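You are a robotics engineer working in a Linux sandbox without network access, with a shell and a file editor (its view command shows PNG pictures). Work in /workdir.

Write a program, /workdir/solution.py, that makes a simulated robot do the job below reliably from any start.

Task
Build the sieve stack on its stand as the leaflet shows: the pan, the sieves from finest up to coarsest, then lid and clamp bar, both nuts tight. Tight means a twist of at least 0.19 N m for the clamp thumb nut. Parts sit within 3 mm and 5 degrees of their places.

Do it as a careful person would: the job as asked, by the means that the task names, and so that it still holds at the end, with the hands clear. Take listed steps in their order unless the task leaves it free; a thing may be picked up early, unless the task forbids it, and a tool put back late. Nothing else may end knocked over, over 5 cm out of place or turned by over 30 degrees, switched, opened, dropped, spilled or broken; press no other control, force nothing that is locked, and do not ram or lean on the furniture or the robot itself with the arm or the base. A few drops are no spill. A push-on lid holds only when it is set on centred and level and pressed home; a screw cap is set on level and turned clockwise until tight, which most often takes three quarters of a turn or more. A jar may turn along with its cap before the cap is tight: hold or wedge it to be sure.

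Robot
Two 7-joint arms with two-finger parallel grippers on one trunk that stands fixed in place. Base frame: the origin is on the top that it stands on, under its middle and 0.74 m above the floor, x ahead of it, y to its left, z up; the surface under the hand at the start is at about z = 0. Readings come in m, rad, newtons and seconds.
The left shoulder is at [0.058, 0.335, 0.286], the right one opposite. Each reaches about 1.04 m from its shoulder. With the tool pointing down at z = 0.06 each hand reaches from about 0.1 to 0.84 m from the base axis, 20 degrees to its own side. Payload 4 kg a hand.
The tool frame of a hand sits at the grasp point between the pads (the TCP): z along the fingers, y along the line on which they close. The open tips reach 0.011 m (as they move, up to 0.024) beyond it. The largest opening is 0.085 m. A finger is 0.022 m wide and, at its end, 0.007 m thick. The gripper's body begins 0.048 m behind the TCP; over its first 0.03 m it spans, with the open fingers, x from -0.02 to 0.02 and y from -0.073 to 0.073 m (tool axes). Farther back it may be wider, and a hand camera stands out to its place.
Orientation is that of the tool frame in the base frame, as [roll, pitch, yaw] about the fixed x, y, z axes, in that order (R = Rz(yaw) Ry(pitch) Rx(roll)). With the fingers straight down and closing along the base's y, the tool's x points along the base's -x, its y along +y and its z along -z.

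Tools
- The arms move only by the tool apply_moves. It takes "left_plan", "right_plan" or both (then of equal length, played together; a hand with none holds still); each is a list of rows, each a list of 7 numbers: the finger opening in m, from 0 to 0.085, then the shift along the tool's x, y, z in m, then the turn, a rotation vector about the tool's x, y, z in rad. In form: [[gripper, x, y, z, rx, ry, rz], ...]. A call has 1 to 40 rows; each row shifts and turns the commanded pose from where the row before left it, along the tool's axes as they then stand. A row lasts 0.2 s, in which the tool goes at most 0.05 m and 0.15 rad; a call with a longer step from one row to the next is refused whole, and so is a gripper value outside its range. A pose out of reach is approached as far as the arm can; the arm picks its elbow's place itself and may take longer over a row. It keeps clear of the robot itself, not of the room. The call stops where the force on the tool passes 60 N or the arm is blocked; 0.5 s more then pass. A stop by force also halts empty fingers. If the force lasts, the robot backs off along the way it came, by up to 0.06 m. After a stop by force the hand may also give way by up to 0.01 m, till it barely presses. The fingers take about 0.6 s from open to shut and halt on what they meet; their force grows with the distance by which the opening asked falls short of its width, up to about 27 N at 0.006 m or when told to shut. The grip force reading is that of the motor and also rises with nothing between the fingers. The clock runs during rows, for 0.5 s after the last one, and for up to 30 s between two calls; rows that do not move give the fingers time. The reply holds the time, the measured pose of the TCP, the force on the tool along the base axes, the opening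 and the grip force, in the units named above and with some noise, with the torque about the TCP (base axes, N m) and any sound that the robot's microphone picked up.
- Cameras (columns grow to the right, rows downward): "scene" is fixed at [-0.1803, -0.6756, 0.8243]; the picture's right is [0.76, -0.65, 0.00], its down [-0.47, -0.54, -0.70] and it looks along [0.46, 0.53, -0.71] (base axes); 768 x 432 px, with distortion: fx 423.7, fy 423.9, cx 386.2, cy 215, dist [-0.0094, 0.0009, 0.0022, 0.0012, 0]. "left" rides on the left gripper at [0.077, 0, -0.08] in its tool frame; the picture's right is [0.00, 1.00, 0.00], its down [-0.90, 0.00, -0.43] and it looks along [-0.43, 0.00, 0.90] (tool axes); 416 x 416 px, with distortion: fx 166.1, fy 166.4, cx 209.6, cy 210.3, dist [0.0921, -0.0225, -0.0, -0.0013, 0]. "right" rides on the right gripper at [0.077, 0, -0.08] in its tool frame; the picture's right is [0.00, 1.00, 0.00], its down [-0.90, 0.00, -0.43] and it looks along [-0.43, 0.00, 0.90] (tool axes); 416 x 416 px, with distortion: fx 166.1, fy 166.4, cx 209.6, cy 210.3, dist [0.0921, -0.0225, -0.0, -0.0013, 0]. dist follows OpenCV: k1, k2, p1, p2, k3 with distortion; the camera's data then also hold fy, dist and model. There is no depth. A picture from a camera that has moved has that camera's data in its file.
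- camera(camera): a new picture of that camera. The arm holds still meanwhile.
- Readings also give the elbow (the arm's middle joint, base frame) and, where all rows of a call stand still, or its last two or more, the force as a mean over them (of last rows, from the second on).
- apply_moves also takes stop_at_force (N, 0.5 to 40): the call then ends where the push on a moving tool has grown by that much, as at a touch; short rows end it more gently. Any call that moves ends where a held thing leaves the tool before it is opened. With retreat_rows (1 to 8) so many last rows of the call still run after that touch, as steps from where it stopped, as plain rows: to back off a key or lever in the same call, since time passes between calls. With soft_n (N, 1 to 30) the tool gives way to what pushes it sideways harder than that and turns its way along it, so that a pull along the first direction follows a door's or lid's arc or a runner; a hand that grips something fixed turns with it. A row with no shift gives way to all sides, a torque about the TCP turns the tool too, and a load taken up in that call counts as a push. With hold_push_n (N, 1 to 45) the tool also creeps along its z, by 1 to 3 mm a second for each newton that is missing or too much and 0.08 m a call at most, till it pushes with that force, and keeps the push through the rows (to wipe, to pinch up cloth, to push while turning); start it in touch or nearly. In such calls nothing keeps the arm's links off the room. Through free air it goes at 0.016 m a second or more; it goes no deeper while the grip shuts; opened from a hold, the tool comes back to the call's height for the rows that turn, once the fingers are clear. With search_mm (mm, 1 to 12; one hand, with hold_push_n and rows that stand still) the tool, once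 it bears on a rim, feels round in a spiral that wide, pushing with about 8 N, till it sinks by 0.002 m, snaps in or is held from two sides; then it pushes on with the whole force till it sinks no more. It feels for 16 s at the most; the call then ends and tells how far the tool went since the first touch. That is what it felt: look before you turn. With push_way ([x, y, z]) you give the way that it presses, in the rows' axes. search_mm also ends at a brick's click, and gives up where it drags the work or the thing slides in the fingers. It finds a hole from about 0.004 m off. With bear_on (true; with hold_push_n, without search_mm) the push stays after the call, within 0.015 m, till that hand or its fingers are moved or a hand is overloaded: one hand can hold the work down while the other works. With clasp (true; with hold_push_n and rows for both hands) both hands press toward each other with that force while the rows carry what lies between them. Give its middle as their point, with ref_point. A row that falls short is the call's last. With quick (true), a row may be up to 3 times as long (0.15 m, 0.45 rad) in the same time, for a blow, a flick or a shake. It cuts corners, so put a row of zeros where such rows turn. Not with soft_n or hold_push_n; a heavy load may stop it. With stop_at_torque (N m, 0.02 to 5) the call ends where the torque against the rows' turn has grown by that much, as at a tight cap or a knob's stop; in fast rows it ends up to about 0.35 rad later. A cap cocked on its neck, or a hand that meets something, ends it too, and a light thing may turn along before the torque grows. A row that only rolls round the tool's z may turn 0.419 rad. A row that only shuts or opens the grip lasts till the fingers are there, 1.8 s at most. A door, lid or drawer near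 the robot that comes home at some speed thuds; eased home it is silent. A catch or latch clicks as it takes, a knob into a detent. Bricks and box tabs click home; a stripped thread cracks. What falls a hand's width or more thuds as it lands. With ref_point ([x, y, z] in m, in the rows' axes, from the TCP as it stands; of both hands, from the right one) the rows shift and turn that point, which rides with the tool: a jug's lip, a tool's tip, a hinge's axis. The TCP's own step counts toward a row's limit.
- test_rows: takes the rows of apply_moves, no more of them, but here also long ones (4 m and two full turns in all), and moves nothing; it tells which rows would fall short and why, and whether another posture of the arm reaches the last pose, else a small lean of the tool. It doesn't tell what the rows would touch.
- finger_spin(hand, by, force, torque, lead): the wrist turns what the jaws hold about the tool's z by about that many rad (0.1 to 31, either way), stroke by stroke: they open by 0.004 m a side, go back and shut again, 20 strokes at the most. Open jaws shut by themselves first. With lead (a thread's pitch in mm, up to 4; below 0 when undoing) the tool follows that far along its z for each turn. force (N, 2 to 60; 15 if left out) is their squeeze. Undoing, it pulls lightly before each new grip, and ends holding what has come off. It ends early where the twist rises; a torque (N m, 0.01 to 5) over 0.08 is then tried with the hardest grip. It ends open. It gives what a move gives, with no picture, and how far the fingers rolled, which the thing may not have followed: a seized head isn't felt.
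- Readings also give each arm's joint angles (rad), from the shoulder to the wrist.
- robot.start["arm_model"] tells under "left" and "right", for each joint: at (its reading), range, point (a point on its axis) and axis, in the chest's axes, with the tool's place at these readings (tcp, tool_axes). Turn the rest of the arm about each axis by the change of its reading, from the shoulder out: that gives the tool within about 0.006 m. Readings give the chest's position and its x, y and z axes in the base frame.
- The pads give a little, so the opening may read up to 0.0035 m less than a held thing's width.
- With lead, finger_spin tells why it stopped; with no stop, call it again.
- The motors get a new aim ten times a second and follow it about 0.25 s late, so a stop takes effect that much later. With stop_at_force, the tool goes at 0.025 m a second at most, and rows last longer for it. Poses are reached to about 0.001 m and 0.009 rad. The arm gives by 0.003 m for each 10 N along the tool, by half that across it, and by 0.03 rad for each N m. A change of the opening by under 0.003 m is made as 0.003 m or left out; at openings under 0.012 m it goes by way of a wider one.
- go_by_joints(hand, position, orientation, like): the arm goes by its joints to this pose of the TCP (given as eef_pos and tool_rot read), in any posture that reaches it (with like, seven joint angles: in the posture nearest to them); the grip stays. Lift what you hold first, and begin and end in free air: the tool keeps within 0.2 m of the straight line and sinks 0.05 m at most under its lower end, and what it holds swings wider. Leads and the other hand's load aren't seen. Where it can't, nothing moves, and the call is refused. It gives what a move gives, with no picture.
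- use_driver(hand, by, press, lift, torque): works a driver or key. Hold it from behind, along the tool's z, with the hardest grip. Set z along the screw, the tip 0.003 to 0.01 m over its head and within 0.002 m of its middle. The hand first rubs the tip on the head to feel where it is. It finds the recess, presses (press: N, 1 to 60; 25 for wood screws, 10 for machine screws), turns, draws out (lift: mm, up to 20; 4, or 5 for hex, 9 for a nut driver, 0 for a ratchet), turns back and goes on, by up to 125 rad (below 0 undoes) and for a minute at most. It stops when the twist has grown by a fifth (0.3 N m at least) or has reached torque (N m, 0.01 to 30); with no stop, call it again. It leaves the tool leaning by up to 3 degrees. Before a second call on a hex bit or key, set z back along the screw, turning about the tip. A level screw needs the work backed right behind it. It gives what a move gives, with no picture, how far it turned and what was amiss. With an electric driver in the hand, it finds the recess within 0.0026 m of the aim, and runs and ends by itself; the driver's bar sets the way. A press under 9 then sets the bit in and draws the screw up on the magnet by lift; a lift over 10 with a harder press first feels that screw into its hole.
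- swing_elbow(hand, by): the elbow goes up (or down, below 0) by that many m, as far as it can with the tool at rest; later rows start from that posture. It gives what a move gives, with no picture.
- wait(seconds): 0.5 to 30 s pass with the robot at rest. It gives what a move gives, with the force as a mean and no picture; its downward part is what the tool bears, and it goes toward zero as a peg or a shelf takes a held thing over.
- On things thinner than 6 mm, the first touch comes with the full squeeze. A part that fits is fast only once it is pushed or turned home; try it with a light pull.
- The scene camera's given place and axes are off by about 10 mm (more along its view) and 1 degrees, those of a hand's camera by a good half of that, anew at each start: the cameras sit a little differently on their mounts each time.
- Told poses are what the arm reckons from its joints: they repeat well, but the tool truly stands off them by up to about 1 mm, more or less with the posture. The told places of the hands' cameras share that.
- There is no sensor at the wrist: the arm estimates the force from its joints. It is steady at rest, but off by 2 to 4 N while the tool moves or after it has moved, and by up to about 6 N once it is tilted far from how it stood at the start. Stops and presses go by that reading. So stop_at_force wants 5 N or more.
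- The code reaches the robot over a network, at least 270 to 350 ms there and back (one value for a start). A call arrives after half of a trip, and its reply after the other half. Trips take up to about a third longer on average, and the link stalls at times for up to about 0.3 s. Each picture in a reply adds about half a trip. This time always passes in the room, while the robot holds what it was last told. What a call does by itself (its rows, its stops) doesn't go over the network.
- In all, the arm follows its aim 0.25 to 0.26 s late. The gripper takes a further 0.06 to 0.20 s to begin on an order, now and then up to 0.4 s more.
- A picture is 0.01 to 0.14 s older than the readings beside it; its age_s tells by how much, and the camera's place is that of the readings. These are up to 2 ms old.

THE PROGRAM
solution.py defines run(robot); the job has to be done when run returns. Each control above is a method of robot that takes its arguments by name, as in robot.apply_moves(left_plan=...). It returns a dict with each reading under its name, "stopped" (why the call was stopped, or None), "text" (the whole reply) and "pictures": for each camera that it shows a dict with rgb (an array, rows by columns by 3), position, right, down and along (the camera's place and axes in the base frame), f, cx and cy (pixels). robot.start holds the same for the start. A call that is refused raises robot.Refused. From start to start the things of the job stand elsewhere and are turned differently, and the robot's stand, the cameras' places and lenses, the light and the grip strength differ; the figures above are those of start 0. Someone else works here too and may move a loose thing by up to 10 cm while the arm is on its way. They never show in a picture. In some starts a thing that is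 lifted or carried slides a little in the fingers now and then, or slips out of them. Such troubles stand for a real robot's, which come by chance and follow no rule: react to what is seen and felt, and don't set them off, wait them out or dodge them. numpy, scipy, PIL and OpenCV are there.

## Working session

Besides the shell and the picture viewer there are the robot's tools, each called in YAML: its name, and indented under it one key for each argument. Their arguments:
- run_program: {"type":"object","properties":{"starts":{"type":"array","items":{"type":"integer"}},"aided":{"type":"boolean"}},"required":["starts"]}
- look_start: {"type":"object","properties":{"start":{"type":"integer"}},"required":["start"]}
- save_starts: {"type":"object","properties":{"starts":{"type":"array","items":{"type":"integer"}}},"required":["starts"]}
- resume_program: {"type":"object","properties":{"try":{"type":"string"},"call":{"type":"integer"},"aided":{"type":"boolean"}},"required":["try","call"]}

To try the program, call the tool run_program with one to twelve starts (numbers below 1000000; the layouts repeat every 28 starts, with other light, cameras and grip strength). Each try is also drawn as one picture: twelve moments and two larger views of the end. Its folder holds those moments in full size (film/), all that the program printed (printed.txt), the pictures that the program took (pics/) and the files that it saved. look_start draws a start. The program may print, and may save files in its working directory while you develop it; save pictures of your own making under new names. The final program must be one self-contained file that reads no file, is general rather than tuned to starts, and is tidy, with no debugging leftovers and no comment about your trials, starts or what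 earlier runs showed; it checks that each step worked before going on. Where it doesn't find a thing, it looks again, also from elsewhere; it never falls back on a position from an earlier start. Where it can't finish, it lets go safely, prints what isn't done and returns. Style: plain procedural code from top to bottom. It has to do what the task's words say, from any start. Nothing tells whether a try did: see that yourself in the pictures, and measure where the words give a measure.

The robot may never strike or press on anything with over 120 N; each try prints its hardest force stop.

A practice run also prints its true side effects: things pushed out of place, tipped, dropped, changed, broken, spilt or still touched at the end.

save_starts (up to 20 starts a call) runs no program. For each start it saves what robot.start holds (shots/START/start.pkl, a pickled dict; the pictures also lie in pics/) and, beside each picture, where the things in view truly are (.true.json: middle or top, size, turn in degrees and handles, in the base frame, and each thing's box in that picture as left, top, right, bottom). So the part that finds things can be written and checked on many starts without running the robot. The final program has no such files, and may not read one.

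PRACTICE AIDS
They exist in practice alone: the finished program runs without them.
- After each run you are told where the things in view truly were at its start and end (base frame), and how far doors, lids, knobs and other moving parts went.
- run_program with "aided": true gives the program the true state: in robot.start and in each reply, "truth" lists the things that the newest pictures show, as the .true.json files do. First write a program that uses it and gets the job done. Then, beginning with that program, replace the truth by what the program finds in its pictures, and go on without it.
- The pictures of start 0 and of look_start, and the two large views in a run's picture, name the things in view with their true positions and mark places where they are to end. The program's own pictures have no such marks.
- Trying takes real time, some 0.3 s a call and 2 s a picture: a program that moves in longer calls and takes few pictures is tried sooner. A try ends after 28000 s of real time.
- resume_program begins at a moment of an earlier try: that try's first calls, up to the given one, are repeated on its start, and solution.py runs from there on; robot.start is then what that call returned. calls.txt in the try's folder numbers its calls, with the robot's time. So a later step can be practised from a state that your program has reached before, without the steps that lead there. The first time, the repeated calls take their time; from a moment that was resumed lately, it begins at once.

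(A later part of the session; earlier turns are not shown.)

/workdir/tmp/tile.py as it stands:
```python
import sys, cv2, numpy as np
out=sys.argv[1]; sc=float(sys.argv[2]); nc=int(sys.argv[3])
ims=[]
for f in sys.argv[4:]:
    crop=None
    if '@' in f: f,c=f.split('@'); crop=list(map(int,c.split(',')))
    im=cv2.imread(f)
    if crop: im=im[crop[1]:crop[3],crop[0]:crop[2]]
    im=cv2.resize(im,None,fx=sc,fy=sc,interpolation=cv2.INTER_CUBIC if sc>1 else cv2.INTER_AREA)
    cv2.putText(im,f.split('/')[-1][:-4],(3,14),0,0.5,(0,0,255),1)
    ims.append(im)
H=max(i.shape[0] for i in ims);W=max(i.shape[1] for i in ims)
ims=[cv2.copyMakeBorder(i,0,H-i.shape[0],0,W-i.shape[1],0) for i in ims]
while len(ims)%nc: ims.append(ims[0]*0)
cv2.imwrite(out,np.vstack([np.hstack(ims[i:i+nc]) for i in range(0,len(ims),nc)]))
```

View /workdir/tmp/a.png

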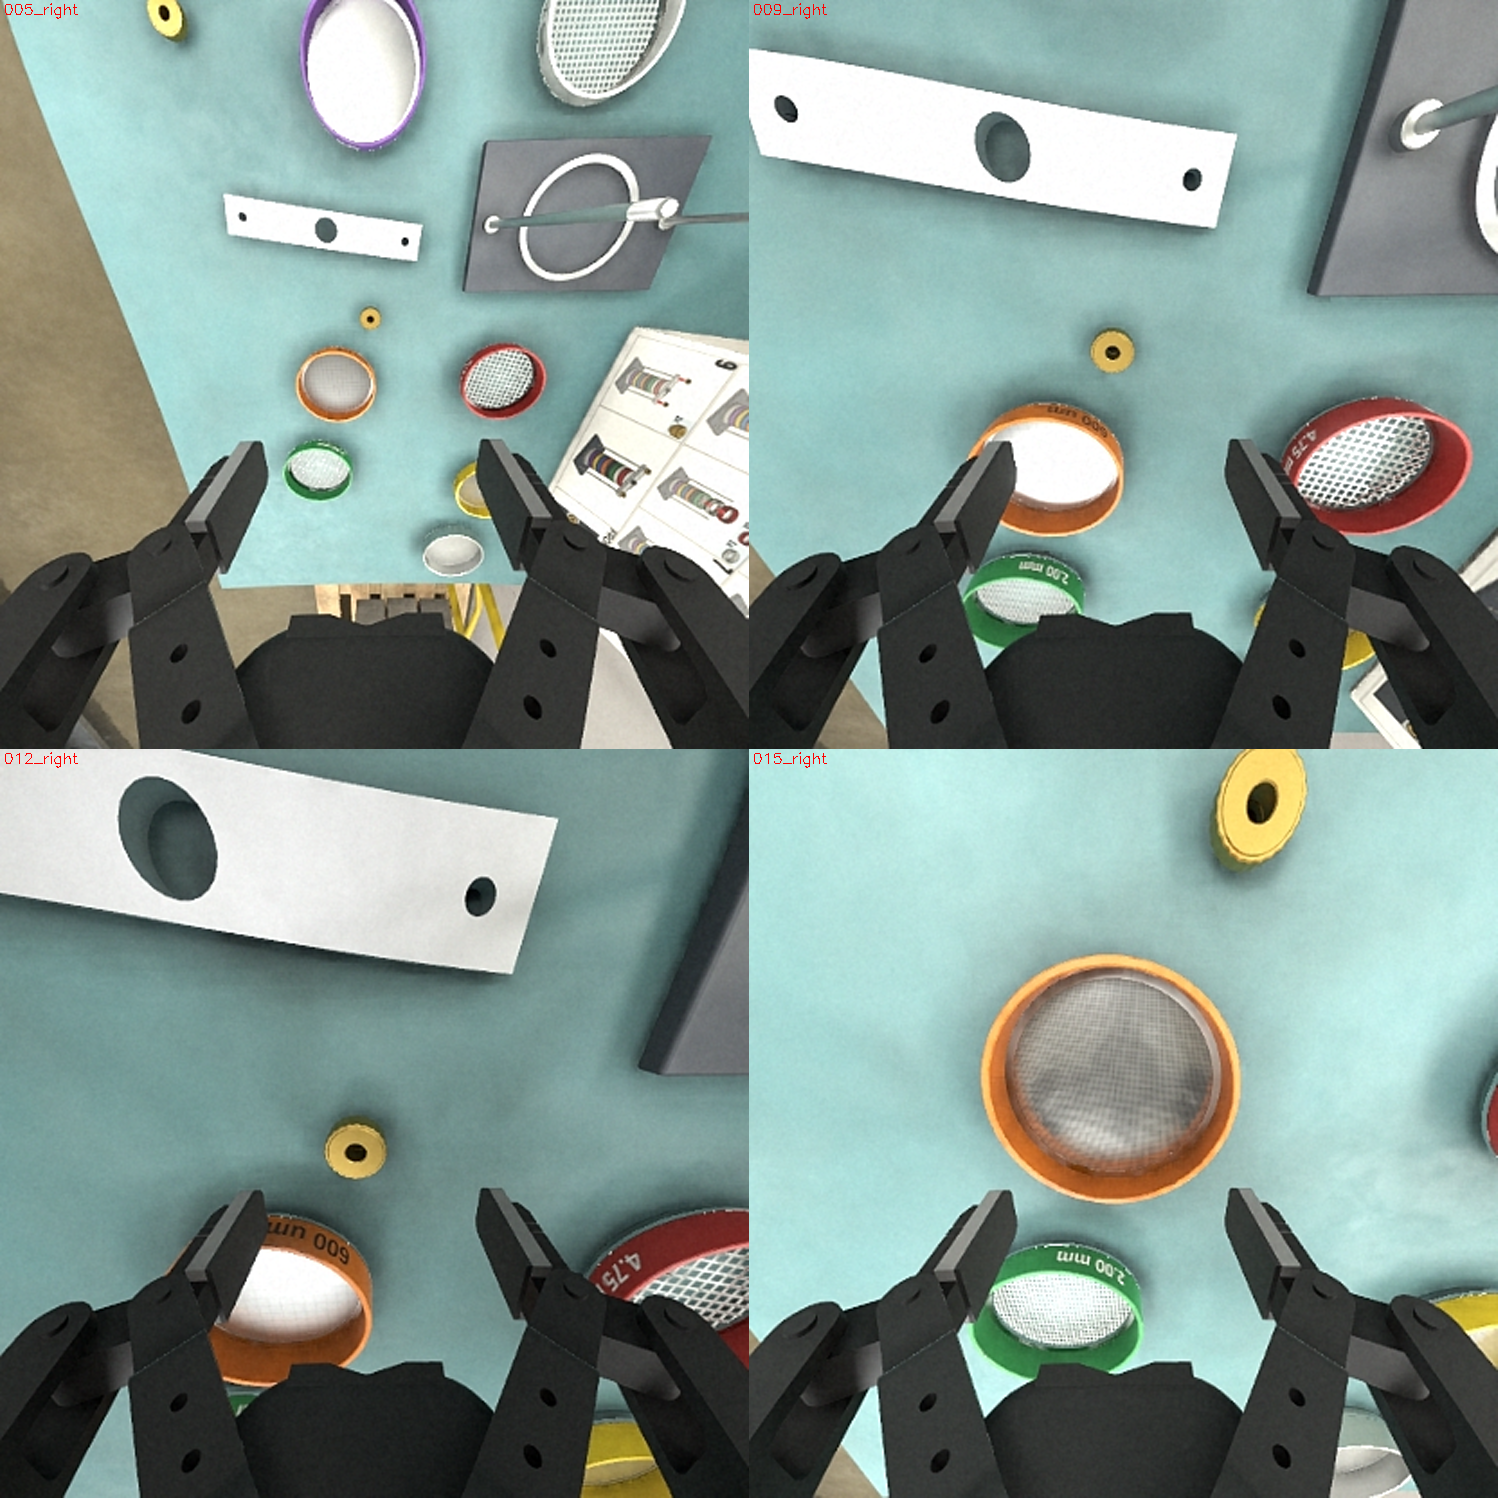

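```bash
cd /workdir; cat > tmp/kin0.py <<'E'
import pickle, numpy as np
from scipy.spatial.transform import Rotation as Rot
np.set_printoptions(precision=4,suppress=True,linewidth=150)
for s in (0,1,13):
  d=pickle.load(open(f'shots/{s}/start.pkl','rb'))
  for h in ('left','right'):
    m=d['arm_model'][h]
    P=np.array(m['point']);A=np.array(m['axis']);A/=np.linalg.norm(A,axis=1)[:,None];at=np.array(m['at'])
    R=np.eye(3);t=np.zeros(3);P0=[];A0=[]
    for i in range(7):
        P0.append(R@P[i]+t);A0.append(R@A[i])
        Ri=Rot.from_rotvec(A[i]*(0-at[i])).as_matrix()
        t=R@(P[i]-Ri@P[i])+t;R=R@Ri
    if s==0 or h=='left':
      print(s,h);print(np.hstack([np.array(P0),np.array(A0)]));print(R@np.array(m['tcp'])+t,(R@np.array(m['tool_axes']).T).T.ravel())
for s in range(28):
  d=pickle.load(open(f'shots/{s}/start.pkl','rb'))
  print(s,d['chest position'],d['left_joint angles'],d['left_elbow'],d['right_joint angles'],d['right_elbow'])
E
python3 tmp/kin0.py
```

```text
0 left
[[ 0.06    0.33   -0.1283  0.      0.     -1.    ]
 [ 0.06    0.3354 -0.      0.      1.      0.    ]
 [ 0.06    0.3418  0.2103  0.0001 -0.      1.    ]
 [ 0.06    0.3354  0.4208  0.0001  1.      0.0001]
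 [ 0.0601  0.329   0.6292  0.0001 -0.      1.    ]
 [ 0.0601  0.3288  0.7352  0.0002  1.      0.    ]
 [ 0.0601  0.3287  0.9026 -0.     -0.0001  1.    ]]
[0.0602 0.3286 1.0447] [-1.      0.0001 -0.     -0.0001 -1.     -0.0001 -0.     -0.0001  1.    ]
0 right
[[ 0.06   -0.33   -0.1283  0.      0.      1.    ]
 [ 0.0599 -0.3354 -0.      0.      1.      0.    ]
 [ 0.06   -0.3418  0.2104 -0.      0.     -1.    ]
 [ 0.0601 -0.3354  0.4208  0.0001  1.     -0.    ]
 [ 0.0601 -0.329   0.6292 -0.     -0.0001 -1.    ]
 [ 0.0601 -0.3288  0.7351  0.0001  1.     -0.0001]
 [ 0.06   -0.3286  0.9025  0.     -0.0001 -1.    ]]
[ 0.0601 -0.3286  1.0446] [-1.      0.0001 -0.     -0.0001 -1.      0.0001 -0.      0.0001  1.    ]
1 left
[[ 0.06    0.33   -0.1283  0.      0.     -1.    ]
 [ 0.06    0.3354  0.     -0.      1.      0.    ]
 [ 0.0599  0.3417  0.2104 -0.0001 -0.0001  1.    ]
 [ 0.0599  0.3353  0.4208  0.      1.      0.    ]
 [ 0.0599  0.3289  0.6293 -0.     -0.      1.    ]
 [ 0.0599  0.3287  0.7351 -0.      1.      0.    ]
 [ 0.0598  0.3286  0.9026 -0.      0.0001  1.    ]]
[0.0598 0.3286 1.0446] [-1.     -0.0001 -0.      0.0001 -1.      0.0001 -0.      0.0001  1.    ]
13 left
[[ 0.06    0.33   -0.1283  0.      0.     -1.    ]
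 [ 0.06    0.3354 -0.     -0.      1.      0.    ]
 [ 0.06    0.3418  0.2104  0.     -0.      1.    ]
 [ 0.06    0.3354  0.4207 -0.0001  1.     -0.0001]
 [ 0.0599  0.3291  0.6292 -0.0001  0.0001  1.    ]
 [ 0.06    0.3288  0.7351 -0.0001  1.     -0.0001]
 [ 0.06    0.3286  0.9025  0.      0.0001  1.    ]]
[0.0601 0.3286 1.0446] [-1.     -0.0003  0.      0.0003 -1.      0.0001  0.      0.0001  1.    ]
0 [-0.0002, 0.0, 0.2857] [-0.386, 0.623, -1.002, 1.386, 0.522, 1.41, 2.532] [0.28, 0.429, 0.631] [-0.14, 0.323, -0.766, 1.541, 0.227, 1.368, 2.496] [0.1868, -0.355, 0.6859]
1 [-0.0001, 0.0, 0.2858] [0.616, 0.606, 1.124, 1.513, -0.552, 1.37, -2.594] [0.2641, 0.196, 0.6289] [0.188, 0.625, -0.524, 1.206, 0.302, 1.388, 2.456] [0.3002, -0.29, 0.6291]
2 [0.0001, 0.0002, 0.2857] [0.201, 0.433, -0.475, 1.567, 0.208, 1.192, 2.426] [0.2311, 0.3009, 0.669] [-0.745, 0.703, -1.496, 1.641, 0.705, 1.47, 2.33] [0.2482, -0.5199, 0.611]
3 [-0.0001, 0.0001, 0.2859] [-0.499, 0.449, -1.021, 1.471, 0.384, 1.435, 2.609] [0.2121, 0.422, 0.6671] [-0.501, 0.387, -1.241, 1.517, 0.367, 1.497, 2.396] [0.19, -0.412, 0.6781]
4 [-0.0002, 0.0001, 0.2858] [0.147, 0.421, -0.56, 1.499, 0.229, 1.288, 2.409] [0.2281, 0.3121, 0.6711] [-0.454, 0.473, -0.942, 1.585, 0.393, 1.286, 2.594] [0.2238, -0.4189, 0.6629]
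5 [0.0001, -0.0001, 0.2858] [0.354, 0.394, -0.34, 1.241, 0.129, 1.527, 2.466] [0.212, 0.2799, 0.675] [-0.654, 0.557, -1.349, 1.454, 0.543, 1.553, 2.477] [0.226, -0.4709, 0.646]
6 [0.0001, -0.0, 0.2859] [-0.11, 0.332, -0.726, 1.592, 0.225, 1.302, 2.494] [0.1913, 0.3521, 0.685] [-0.52, 0.382, -1.25, 1.532, 0.363, 1.489, 2.405] [0.1859, -0.414, 0.6781]
7 [0.0001, -0.0002, 0.2857] [-0.691, 0.501, -1.525, 1.618, 0.497, 1.506, 2.278] [0.204, 0.4638, 0.6579] [0.093, 0.382, -0.604, 1.447, 0.218, 1.379, 2.436] [0.2131, -0.3221, 0.6779]
8 [-0.0001, 0.0, 0.2858] [-0.045, 0.374, -0.768, 1.422, 0.257, 1.447, 2.424] [0.2092, 0.3439, 0.679] [-0.693, 0.716, -1.452, 1.639, 0.717, 1.44, 2.307] [0.261, -0.5121, 0.608]
9 [0.0, -0.0, 0.2859] [-0.045, 0.398, -0.696, 1.653, 0.272, 1.19, 2.428] [0.2188, 0.3441, 0.6751] [-0.7, 0.576, -1.398, 1.485, 0.567, 1.548, 2.461] [0.2239, -0.4821, 0.6418]
10 [0.0, -0.0, 0.2858] [0.487, 0.227, -0.258, 1.496, 0.059, 1.426, 2.395] [0.145, 0.2909, 0.6961] [-0.279, 0.264, -0.843, 1.511, 0.195, 1.454, 2.571] [0.1578, -0.366, 0.6929]
11 [-0.0001, -0.0002, 0.2858] [-0.066, 0.288, -0.606, 1.642, 0.171, 1.264, 2.571] [0.1752, 0.344, 0.6901] [-0.148, 0.312, -0.78, 1.485, 0.22, 1.433, 2.505] [0.1821, -0.356, 0.688]
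12 [-0.0, 0.0001, 0.2858] [-0.113, 0.234, -0.562, 1.721, 0.133, 1.223, 2.66] [0.1529, 0.3469, 0.6959] [-0.086, 0.346, -0.698, 1.627, 0.232, 1.253, 2.485] [0.1971, -0.3491, 0.683]
13 [0.0, -0.0001, 0.2858] [0.475, 0.723, -0.307, 0.873, 0.201, 1.569, 2.435] [0.3091, 0.2091, 0.6031] [0.379, 0.22, 0.944, 1.546, -0.18, 1.466, -2.567] [0.1532, -0.302, 0.6951]
14 [0.0001, 0.0001, 0.2859] [2.03, -0.792, 1.356, 1.604, 0.778, 1.698, 2.506] [0.2001, 0.5901, 0.586] [0.791, 0.367, -0.014, 1.45, 0.003, 1.323, 2.335] [0.1702, -0.227, 0.6792]
15 [-0.0, -0.0001, 0.2858] [0.143, 0.353, -0.499, 1.463, 0.169, 1.37, 2.491] [0.2019, 0.316, 0.6821] [-0.497, 0.529, -1.154, 1.431, 0.482, 1.487, 2.499] [0.2369, -0.4369, 0.6519]
16 [-0.0001, 0.0, 0.2859] [0.635, 0.527, 1.152, 1.454, -0.48, 1.466, -2.628] [0.2399, 0.2091, 0.6468] [0.042, 0.368, -0.654, 1.426, 0.223, 1.421, 2.445] [0.208, -0.3314, 0.6799]
17 [-0.0003, 0.0001, 0.2858] [0.084, 0.367, -0.562, 1.538, 0.199, 1.295, 2.47] [0.2081, 0.324, 0.68] [2.136, -0.536, 1.316, 1.735, 0.518, 1.559, 2.276] [0.1812, -0.5021, 0.651]
18 [-0.0, -0.0001, 0.2859] [0.033, 0.222, -0.428, 1.583, 0.093, 1.358, 2.667] [0.15, 0.3329, 0.697] [-0.122, 0.328, -0.759, 1.52, 0.227, 1.384, 2.487] [0.19, -0.3532, 0.6849]
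19 [-0.0, 0.0, 0.2858] [-0.003, 0.307, -0.621, 1.438, 0.178, 1.452, 2.524] [0.1841, 0.3371, 0.6879] [-0.661, 0.522, -1.323, 1.421, 0.504, 1.576, 2.522] [0.215, -0.464, 0.654]
20 [-0.0, -0.0, 0.2858] [-0.009, 0.403, -0.67, 1.632, 0.265, 1.201, 2.426] [0.2212, 0.338, 0.6742] [-0.251, 0.56, -0.867, 1.499, 0.436, 1.286, 2.477] [0.271, -0.3919, 0.6449]
21 [0.0, 0.0001, 0.2857] [0.101, 0.379, -0.572, 1.494, 0.208, 1.33, 2.452] [0.212, 0.321, 0.6781] [-0.764, 0.677, -1.504, 1.613, 0.679, 1.496, 2.36] [0.239, -0.5169, 0.6179]
22 [-0.0001, 0.0001, 0.2858] [-0.353, 0.396, -0.709, 1.639, 0.272, 1.21, 2.726] [0.207, 0.3911, 0.676] [-0.195, 0.316, -0.801, 1.587, 0.232, 1.337, 2.506] [0.1829, -0.3621, 0.687]
23 [-0.0, 0.0002, 0.2857] [0.171, 0.621, -0.525, 1.248, 0.304, 1.347, 2.463] [0.3002, 0.295, 0.63] [-0.805, 0.567, -1.473, 1.506, 0.565, 1.571, 2.491] [0.205, -0.497, 0.6441]
24 [-0.0, -0.0001, 0.2859] [-0.073, 0.374, -0.778, 1.475, 0.262, 1.4, 2.426] [0.209, 0.348, 0.6791] [-0.771, 0.572, -1.452, 1.503, 0.569, 1.562, 2.478] [0.212, -0.493, 0.6429]
25 [-0.0001, 0.0001, 0.2858] [0.066, 0.304, -0.541, 1.417, 0.155, 1.461, 2.536] [0.183, 0.3281, 0.6879] [-0.906, 0.763, -1.63, 1.754, 0.766, 1.478, 2.306] [0.2271, -0.5632, 0.5938]
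26 [0.0001, -0.0003, 0.2856] [-0.443, 0.363, -0.86, 1.417, 0.274, 1.485, 2.731] [0.1872, 0.3992, 0.681] [-0.113, 0.335, -0.763, 1.513, 0.236, 1.388, 2.482] [0.1919, -0.352, 0.685]
27 [0.0, -0.0001, 0.2858] [-0.188, 0.183, -0.628, 1.552, 0.108, 1.442, 2.697] [0.1309, 0.35, 0.7002] [0.056, 0.372, -0.646, 1.422, 0.223, 1.421, 2.44] [0.2101, -0.3281, 0.679]
```

```bash
cd /workdir; mkdir -p dev; cat > dev/exlib.py <<'E'
import numpy as np, pickle, time, os, sys
from scipy.spatial.transform import Rotation as Rot
np.set_printoptions(precision=4,suppress=True,linewidth=160)
S={}
LOG=[]
def Rz(a):
    c,s=np.cos(a),np.sin(a);return np.array([[c,-s,0],[s,c,0],[0,0,1.]])
def Ry(a):
    c,s=np.cos(a),np.sin(a);return np.array([[c,0,s],[0,1.,0],[-s,0,c]])
def wrap(a): return (a+np.pi)%(2*np.pi)-np.pi
SG={'left':np.array([-1,1,1,1,1,1,1.]),'right':np.array([1,1,-1,1,-1,1,1.])}
SH={'left':np.array([.06,.33,.2858]),'right':np.array([.06,-.33,.2858])}
L1,L2,L3=.4208,.3143,.3095
R0=np.diag([-1.,-1,1])
LIM=np.array([[-3.054,3.054],[-2.199,2.199],[-3.054,3.054],[.035,2.53],[-3.054,3.054],[-2.042,2.042],[-3.054,3.054]])
def fk(h,q):
    q=np.array(q)*SG[h]
    A=Rz(q[0])@Ry(q[1]);E=SH[h]+L1*A[:,2]
    A=A@Rz(q[2])@Ry(q[3]);W=E+L2*A[:,2]
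    A=A@Rz(q[4])@Ry(q[5])@Rz(q[6])
    return E,W,W+L3*A[:,2],A@R0
def ik(h,p,R,sw=0,flip=False):
    W=p-L3*R[:,2];v=W-SH[h];d=np.linalg.norm(v);u=v/d
    c4=(d*d-L1*L1-L2*L2)/(2*L1*L2)
    if abs(c4)>1: return None
    a=(d*d+L1*L1-L2*L2)/(2*d);r=np.sqrt(L1*L1-a*a)
    up=np.array([0,0,1.])-u[2]*u;up/=np.linalg.norm(up)
    e=a*u+r*(np.cos(sw)*up+np.sin(sw)*np.cross(up,u))
    az=np.arctan2(u[1],u[0])
    q1=np.arctan2(e[1],e[0]);q2=np.arccos(e[2]/L1)
    if abs(wrap(q1-az))>np.pi/2: q1=wrap(q1+np.pi);q2=-q2
    A=Rz(q1)@Ry(q2);f=A.T@(v-e)
    q3=np.arctan2(f[1],f[0]);q4=np.arccos(c4)
    A=A@Rz(q3)@Ry(q4);M=A.T@R@R0
    q6=np.arccos(np.clip(M[2,2],-1,1));q5=np.arctan2(M[1,2],M[0,2]);q7=np.arctan2(M[2,1],-M[2,0])
    if flip: q5=wrap(q5+np.pi);q6=-q6;q7=wrap(q7+np.pi)
    return np.array([q1,q2,q3,q4,q5,q6,q7])*SG[h]
def pose(h):
    r=S['r']
    return np.array(r[h+'_eef_pos']), Rot.from_euler('xyz',r[h+'_tool_rot']).as_matrix()
def down(yaw,tilt=0):
    c,s=np.cos(yaw),np.sin(yaw)
    x=np.array([c,s,0]);z=np.array([0,0,-1.]);y=np.cross(z,x)
    return np.column_stack([x,y,z])@Ry(tilt)
def rows(p0,R0,p1,R1,g,step=0.045,ang=0.14):
    rv=Rot.from_matrix(R0.T@R1).as_rotvec()
    n=max(1,int(np.ceil(max(np.linalg.norm(p1-p0)/step,np.linalg.norm(rv)/ang))))
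    out=[];R=R0
    for i in range(n):
        out.append([g,*(R.T@(p1-p0)/n),*(rv/n)])
        R=R@Rot.from_rotvec(rv/n).as_matrix()
    return [[float(v) for v in r] for r in out]
G={'left':.085,'right':.085}
def rep(h,tag,p=None,R=None):
    r=S['r'];p1,R1=pose(h)
    e='' if p is None else f"err {np.round((p1-p)*1000,1)} {np.round(Rot.from_matrix(R.T@R1).as_rotvec(),3)}"
    print(tag,h,np.round(p1,4),e,'st',r['stopped'],'t',r['t'],'F',r[h+'_ft_force'],'M',r[h+'_moment'],'w',r[h+'_gripper_width'],r[h+'_grasp_force'],'q',r[h+'_joint angles'])
    known=('t:','left_','right_','chest','left joints','right joints')
    for l in r['text'].split('\n'):
        if not l.startswith(known): print('    TEXT',l)
def go(h,p,R=None,g=None,step=0.045,still=0,**kw):
    p=np.array(p,float);p0,R0=pose(h)
    if R is None: R=R0
    if g is not None: G[h]=g
    rr=rows(p0,R0,p,R,G[h],step)+[[G[h],0,0,0,0,0,0]]*still
    S['r']=S['robot'].apply_moves(**{h+'_plan':rr},**kw);rep(h,'go',p,R)
def grip(h,g,n=1):
    G[h]=g
    S['r']=S['robot'].apply_moves(**{h+'_plan':[[g,0,0,0,0,0,0]]*n});rep(h,'grip')
def jgo(h,p,R,sw=0,flip=False):
    p=np.array(p,float);q=ik(h,p,R,sw,flip)
    print('like',q, '' if q is None else ((q>LIM[:,0])&(q<LIM[:,1])).all())
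    try:
        S['r']=S['robot'].go_by_joints(hand=h,position=p.tolist(),orientation=Rot.from_matrix(R).as_euler('xyz').tolist(),like=q.tolist())
        rep(h,'jgo',p,R);return True
    except S['robot'].Refused as e:
        print('REFUSED',e);return False
def pic(h):
    q=S['robot'].camera(camera=h)
    LOG.append((S['r'],q,h));S['truth']=q.get('truth')
    print('pic',len(LOG)-1,h)
def true(name,k=0):
    t=[t for t in S['robot'].start['truth'] if name in t['name']][k]
    return np.array(t['centre']),np.radians(t['yaw'])
def run(robot):
    S['robot']=robot;S['r']=robot.start
    try: main()
    finally: pickle.dump(LOG,open('log.pkl','wb'))
E
cat > dev/ex2.py <<'E'
def main():
    h='right'
    jgo(h,[.45,-.2,.33],down(np.pi/2),0)
    go(h,[.45,-.2,.15]);go(h,[.45,-.2,.33])
    jgo(h,[.45,-.2,.33],down(np.pi/2),0.5)
    grip(h,.085,3)
    go(h,[.45,-.2,.15]);go(h,[.45,-.2,.33])
    jgo(h,[.45,-.2,.33],down(-np.pi/2),-0.5)
    go(h,[.45,-.2,.15]);go(h,[.45,-.2,.33])
    # side view of green sieve (0.676,-0.191): camera low
    jgo(h,[.66,-.30,.2],down(-np.pi/2,-0.9),0)
    go(h,[.66,-.30,.06]);pic(h);pic('scene')
    go(h,[.676,-.27,.05]);pic(h)
    go(h,[.66,-.30,.25])
    jgo(h,[.45,-.1,.33],down(np.pi/2),0)
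    # rod tops
    go(h,[.335,-.01,.27]);pic(h)
    go(h,[.37,-.03,.22]);pic(h)
    go(h,[.37,-.03,.33])
    jgo(h,[.42,-.02,.33],down(0),0);pic(h)
    go(h,[.25,.114,.28]);pic(h);pic('scene')
    go(h,[.25,.114,.33])
    go(h,[.15,-.05,.33])
    jgo(h,[0.0,-.15,.36],down(np.pi),0) or jgo(h,[0.12,-.08,.36],down(np.pi),0)
    pic(h);pic('scene')
    jgo(h,[-.15,-.12,.33],down(np.pi),0)
    pic(h);pic('scene')
    grip(h,0.02);pic(h)
    grip(h,0.0);pic(h)
E
cat dev/exlib.py dev/ex2.py > solution.py
cd dev; python3 -c "
from exlib import *
import pickle
for s in (0,1,14):
  d=pickle.load(open(f'../shots/{s}/start.pkl','rb'))
  for h in ('left','right'):
    S['r']=d;E,W,p,R=fk(h,d[h+'_joint angles']);p0,R1=pose(h);print(p-p0,np.abs(R-R1).max(),E-d[h+'_elbow']); q=ik(h,p,R,.3);print(fk(h,q)[2]-p,np.abs(fk(h,q)[3]-R).max())
"
```

```text
[ 0.01   -0.0013 -0.0061] 0.000744606778519617 [ 0.0075 -0.0066 -0.0035]
[ 0. -0.  0.] 1.8947788216899797e-16
[ 0.0091  0.0011 -0.0024] 0.9606170647270652 [ 0.0055  0.0064 -0.0011]
[ 0. -0. -0.] 2.7755575615628914e-16
[-0.0113  0.0009  0.0063] 0.0007327080544851914 [-0.0085 -0.0045  0.0028]
[-0.  0. -0.] 2.220446049250313e-16
[ 0.0052  0.001  -0.0038] 0.979132566703268 [ 0.0017  0.006  -0.002 ]
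[-0.  0.  0.] 2.220446049250313e-16
[-0.0041  0.0118 -0.0089] 0.0006978211658631111 [-0.0073  0.0084 -0.0046]
[0. 0. 0.] 3.55726732792494e-16
[ 0.0006 -0.0004  0.0001] 1.0405805653650102 [-0.004   0.0044 -0.0006]
[ 0. -0. -0.] 2.498001805406602e-16
```

run_program:
  starts: [1]
  aided: true

```text
start 1: the program ran to its end; ended at 100 s after 40 calls; force stops 0; side effects: none; picture: runs/005_start1/film.png
truly, at the start (base frame, m): sieve stand middle [0.336, 0.114, 0.117], turned 89.0 degrees; receiver pan middle [0.861, 0.034, 0.014], turned 156.0 degrees; small test sieve middle [0.216, -0.106, 0.014], turned 60.0 degrees; small test sieve middle [0.714, 0.079, 0.014], turned -1.0 degrees; small test sieve middle [-0.003, -0.149, 0.014], turned -9.0 degrees; small test sieve middle [0.525, -0.153, 0.014], turned 2.0 degrees; small test sieve middle [0.013, 0.166, 0.014], turned -20.0 degrees; small test sieve middle [0.676, -0.191, 0.014], turned 3.0 degrees; small test sieve middle [0.188, 0.096, 0.014], turned 0.0 degrees; small test sieve middle [0.522, 0.07, 0.014], turned -13.0 degrees; sieve lid middle [-0.157, -0.075, 0.016], turned -76.0 degrees; clamp bar middle [0.337, -0.152, 0.006], turned 83.0 degrees; clamp thumb nut middle [0.434, -0.105, 0.008], turned -34.0 degrees; clamp thumb nut middle [0.184, -0.268, 0.008], turned -28.0 degrees; leaflet middle [0.675, 0.287, 0.133], turned -9.0 degrees
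truly, at the end (base frame, m): sieve stand middle [0.336, 0.114, 0.117], turned 89.0 degrees; receiver pan middle [0.861, 0.034, 0.014], turned 156.0 degrees; small test sieve middle [0.216, -0.106, 0.014], turned 60.0 degrees; small test sieve middle [0.714, 0.079, 0.014], turned -1.0 degrees; small test sieve middle [-0.003, -0.149, 0.014], turned -9.0 degrees; small test sieve middle [0.525, -0.153, 0.014], turned 2.0 degrees; small test sieve middle [0.013, 0.166, 0.014], turned -20.0 degrees; small test sieve middle [0.676, -0.191, 0.014], turned 3.0 degrees; small test sieve middle [0.188, 0.096, 0.014], turned 0.0 degrees; small test sieve middle [0.522, 0.07, 0.014], turned -13.0 degrees; sieve lid middle [-0.157, -0.075, 0.016], turned -76.0 degrees; clamp bar middle [0.337, -0.152, 0.006], turned 83.0 degrees; clamp thumb nut middle [0.434, -0.105, 0.008], turned -34.0 degrees; clamp thumb nut middle [0.184, -0.268, 0.008], turned -28.0 degrees; leaflet middle [0.675, 0.287, 0.133], turned -9.0 degrees
 0.219 ] err [ 0.3  0.2 -1. ] [0.004 0.002 0.   ] st None t 65.3 F [0.3, -1.0, 0.4] M [0.19, -0.14, 0.07] w 0.0853 0.1 q [0.023, 0.742, -1.304, 1.658, 0.735, 1.328, 0.119]
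pic 4 right
go right [ 0.3696 -0.0297  0.3312] err [-0.4  0.3  1.2] [-0.002  0.004  0.   ] st None t 67.3 F [1.6, 0.6, 0.6] M [0.05, 0.11, -0.11] w 0.0853 0.1 q [0.014, 0.628, -1.386, 1.41, 0.618, 1.592, 0.232]
like [ 0.7109  0.3969 -0.      1.2835  0.      1.4612  0.7109] True
jgo right [ 0.4198 -0.0201  0.3306] err [-0.2 -0.1  0.6] [ 0.002  0.002 -0.003] st None t 74.0 F [1.0, 0.0, -0.2] M [0.07, 0.16, 0.02] w 0.0853 0.1 q [1.197, 0.457, 0.805, 1.307, -0.325, 1.506, -0.422]
pic 5 right
go right [0.284  0.0871 0.2894] err [ 34.  -26.9   9.4] [-0.003 -0.002 -0.001] st None t 79.9 F [0.6, -0.9, 0.0] M [0.3, 0.03, -0.08] w 0.0853 0.0 q [0.515, 0.592, -0.993, 1.37, 0.49, 1.438, -1.487]
    TEXT right hand out of reach, approached as far as the arm can: row 5 (row 5: the arm would meet the other arm; short by 0.044 m and 0.0 rad)
pic 6 right
pic 7 scene
go right [0.284  0.087  0.2894] err [ 34.  -27.  -40.6] [ 0.001 -0.001 -0.   ] st None t 82.0 F [0.3, -0.8, 0.1] M [0.3, 0.0, -0.08] w 0.0853 0.0 q [0.513, 0.592, -0.993, 1.37, 0.489, 1.436, -1.485]
    TEXT right hand out of reach, approached as far as the arm can: row 1 (row 1: the arm would meet the other arm; short by 0.03 m and 0.0 rad)
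go right [ 0.1498 -0.0492  0.3297] err [-0.2  0.8 -0.3] [0.002 0.003 0.004] st None t 84.0 F [0.1, -0.1, 0.6] M [0.29, 0.0, -0.17] w 0.0853 0.0 q [-0.023, -0.017, -1.232, 1.792, -0.016, 1.353, -1.208]
like [ 1.8925 -0.2992 -0.      1.9286 -0.      1.5122 -1.249 ] True
jgo right [-0.0002 -0.1505  0.3602] err [-0.2 -0.5  0.2] [-0.002 -0.002 -0.004] st None t 91.5 F [1.4, 0.1, -0.4] M [0.17, 0.28, 0.02] w 0.0853 0.1 q [2.435, -0.34, 0.34, 1.939, 0.113, 1.524, 1.026]
pic 8 right
pic 9 scene
like [ 2.3562 -0.024   0.      1.8095  0.      1.356  -0.7854] True
jgo right [-0.1506 -0.1196  0.3299] err [-0.6  0.4 -0.1] [-0.002  0.002  0.   ] st None t 94.8 F [1.5, -0.9, 0.6] M [0.55, 0.37, 0.01] w 0.0853 0.1 q [2.349, -0.024, -0.003, 1.81, 0.0, 1.353, 0.789]
pic 10 right
pic 11 scene
grip right [-0.1501 -0.1196  0.33  ]  st None t 97.6 F [1.5, -0.9, 0.4] M [0.56, 0.37, 0.0] w 0.02 0.0 q [2.349, -0.026, -0.002, 1.812, 0.0, 1.353, 0.791]
pic 12 right
grip right [-0.1501 -0.1196  0.33  ]  st None t 99.6 F [1.5, -0.8, 0.4] M [0.56, 0.37, 0.01] w 0.0 20.0 q [2.349, -0.026, -0.002, 1.812, 0.0, 1.353, 0.791]
pic 13 right
```

```bash
cd /workdir; sed -i "s/'right':np.array(\[1,1,-1,1,-1,1,1.\])/'right':np.array([1,1,-1,1,-1,1,-1.])/" dev/exlib.py; head -30 runs/005_start1/printed.txt | sed -e 's/F \[.*w 0.08[0-9]* [0-9.]*//' | cut -c1-220; cd runs/005_start1/pics; ls *.png; python3 ../../../tmp/tile.py /workdir/tmp/a.png 1.2 3 $(ls *right.png | tail -n +2)
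```

```text
like [ 0.3218  0.2438 -0.      1.5018  0.      1.396  -1.249 ] True
jgo right [ 0.45   -0.2     0.3303] err [0.  0.  0.3] [ 0.002 -0.002  0.004] st None t 6.5  q [-0.49, 0.749, -1.635, 1.471, 0.752, 1.691, 0.508]
go right [ 0.4501 -0.1993  0.149 ] err [ 0.1  0.7 -1. ] [ 0.002 -0.002 -0.002] st None t 8.5  q [-0.457, 0.958, -1.44, 1.834, 0.991, 1.318, 0.311]
go right [ 0.4486 -0.2011  0.3307] err [-1.4 -1.1  0.7] [-0.007  0.007 -0.002] st None t 10.4  q [-0.504, 0.742, -1.639, 1.48, 0.745, 1.679, 0.515]
like [ 1.0888  0.4109  1.143   1.5018 -0.374   1.4686 -1.6314] True
jgo right [ 0.4501 -0.2001  0.3303] err [ 0.1 -0.1  0.3] [-0.004 -0.002 -0.003] st None t 12.5  q [-0.459, 0.497, -1.246, 1.478, 0.473, 1.501, 0.792]
grip right [ 0.45   -0.2001  0.3301]  st None t 13.9  q [-0.459, 0.497, -1.248, 1.478, 0.475, 1.499, 0.791]
go right [ 0.4491 -0.1999  0.15  ] err [-0.9  0.1  0. ] [ 0.002  0.    -0.   ] st None t 16.0  q [-0.356, 0.681, -1.056, 1.845, 0.693, 1.037, 0.59]
go right [ 0.4502 -0.1999  0.3307] err [0.2 0.1 0.7] [-0.004  0.002  0.   ] st None t 17.9  q [-0.457, 0.487, -1.234, 1.478, 0.464, 1.494, 0.801]
like [-0.4453  0.4109 -1.143   1.5018  0.374   1.4686  2.2749] True
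jgo right [ 0.4503 -0.1998  0.3303] err [0.3 0.2 0.3] [-0.001 -0.005  0.   ] st None t 32.4  q [1.19, 0.45, 1.339, 1.529, 2.698, -1.51, 1.726]
go right [ 0.4499 -0.2012  0.1494] err [-0.1 -1.2 -0.6] [ 0.002  0.006 -0.   ] st None t 34.3  q [1.068, 0.656, 1.152, 1.894, 2.45, -1.061, 1.944]
go right [ 0.4504 -0.2005  0.3301] err [ 0.4 -0.5  0.1] [ 0.004  0.001 -0.   ] st None t 36.2  q [1.199, 0.449, 1.344, 1.532, 2.704, -1.503, 1.723]
like [-0.3403  0.9797 -0.      1.0102 -0.8308  1.5566  1.0375] True
jgo right [ 0.66   -0.3002  0.1998] err [ 0.  -0.2 -0.2] [-0.003  0.005  0.   ] st None t 49.2  q [-0.208, 0.99, 0.319, 1.016, -1.045, 1.679, -0.951]
go right [ 0.6607 -0.299   0.061 ] err [0.7 1.  1. ] [ 0.    -0.004 -0.001] st None t 50.8  q [-0.211, 1.189, 0.298, 1.058, -1.082, 1.529, -0.768]
pic 0 right
pic 1 scene
go right [ 0.6758 -0.2698  0.0488] err [-0.2  0.2 -1.2] [-0.002  0.004  0.002] st None t 53.0  q [-0.169, 1.218, 0.283, 1.023, -1.101, 1.492, -0.808]
pic 2 right
go right [ 0.6589 -0.3016  0.2509] err [-1.1 -1.6  0.9] [ 0.005 -0.004 -0.001] st None t 55.6  q [-0.218, 0.934, 0.316, 0.96, -1.042, 1.745, -1.037]
like [ 0.5328  0.3426 -0.      1.3643  0.      1.4347 -1.038 ] True
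jgo right [ 0.4497 -0.0994  0.3299] err [-0.3  0.6 -0.1] [-0.002 -0.002 -0.002] st None t 61.7  q [-0.164, 0.693, -1.396, 1.339, 0.686, 1.641, 0.449]
go right [ 0.3352 -0.0108  0.2704] err [ 0.2 -0.8  0.4] [-0.002 -0.002 -0.   ] st None t 63.5  q [0.08, 0.654, -1.344, 1.587, 0.648, 1.422, 0.093]
pic 3 right
go right [ 0.3703 -0.0298  0.219 ] err [ 0.3  0.2 -1. ] [0.004 0.002 0.   ] st None t 65.3  q [0.023, 0.742, -1.304, 1.658, 0.735, 1.328, 0.119]
pic 4 right
go right [ 0.3696 -0.0297  0.3312] err [-0.4  0.3  1.2] [-0.002  0.004  0.   ] st None t 67.3  q [0.014, 0.628, -1.386, 1.41, 0.618, 1.592, 0.232]
like [ 0.7109  0.3969 -0.      1.2835  0.      1.4612  0.7109] True
jgo right [ 0.4198 -0.0201  0.3306] err [-0.2 -0.1  0.6] [ 0.002  0.002 -0.003] st None t 74.0  q [1.197, 0.457, 0.805, 1.307, -0.325, 1.506, -0.422]
000_left.png
000_right.png
000_scene.png
018_right.png
019_scene.png
021_right.png
026_right.png
028_right.png
033_right.png
036_right.png
037_scene.png
042_right.png
043_scene.png
045_right.png
046_scene.png
048_right.png
050_right.png
```

View /workdir/tmp/a.png

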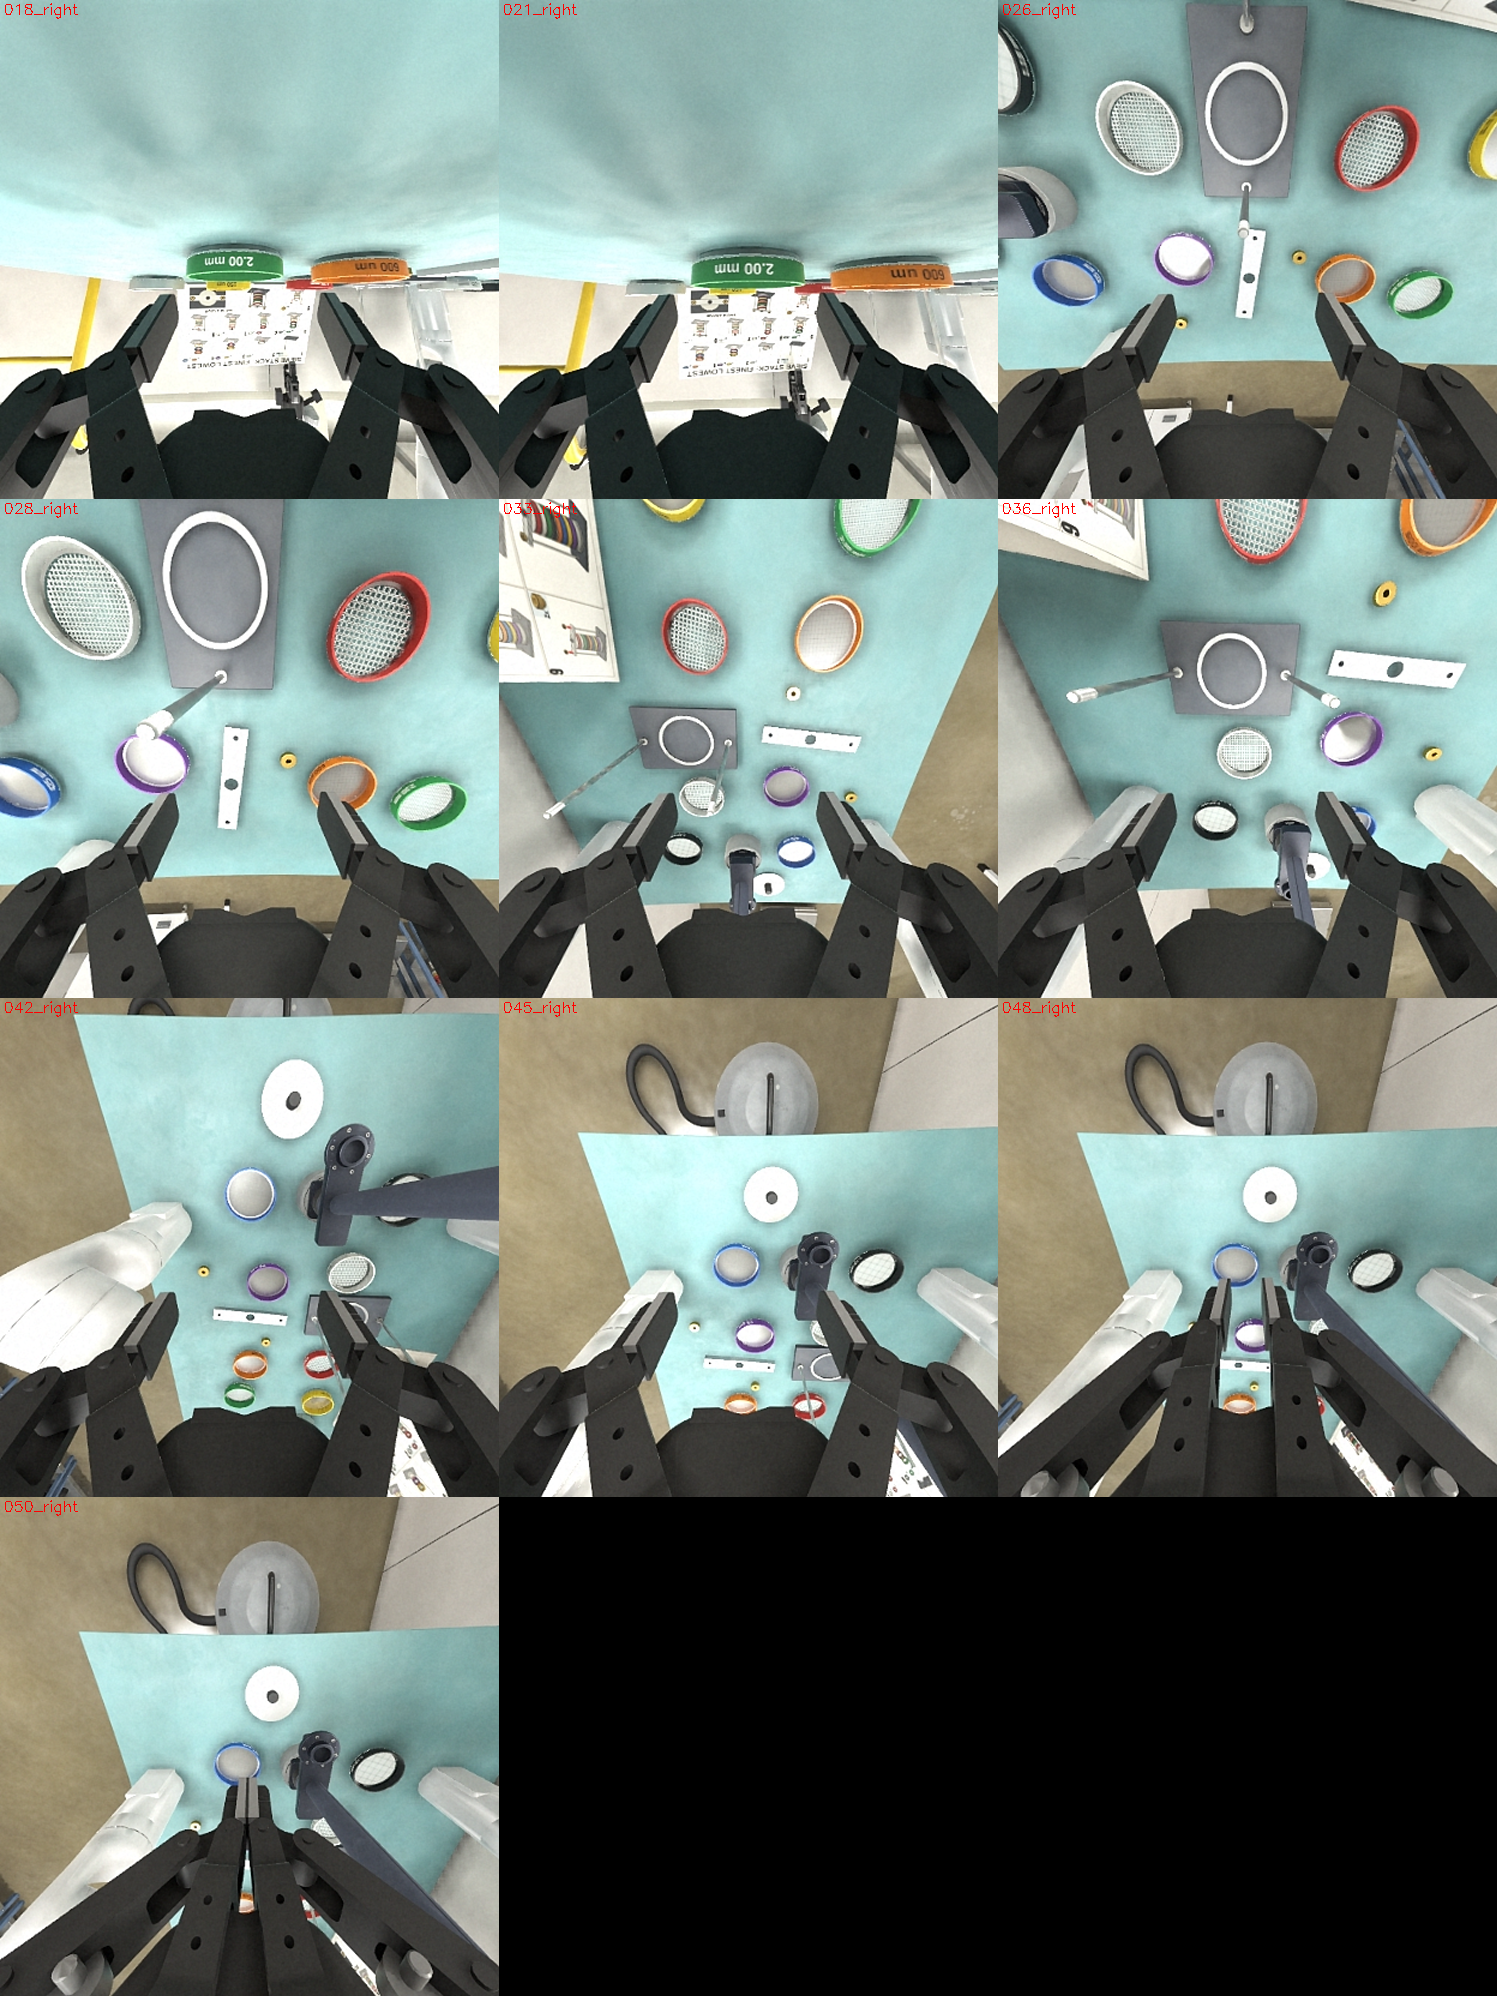

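```bash
cd /workdir/runs/005_start1/pics; python3 ../../../tmp/tile.py /workdir/tmp/a.png 6 2 021_right.png@150,190,280,260 021_right.png@270,190,400,260 028_right.png@90,130,220,215 036_right.png@45,120,175,200
```

```text
(no output)
```

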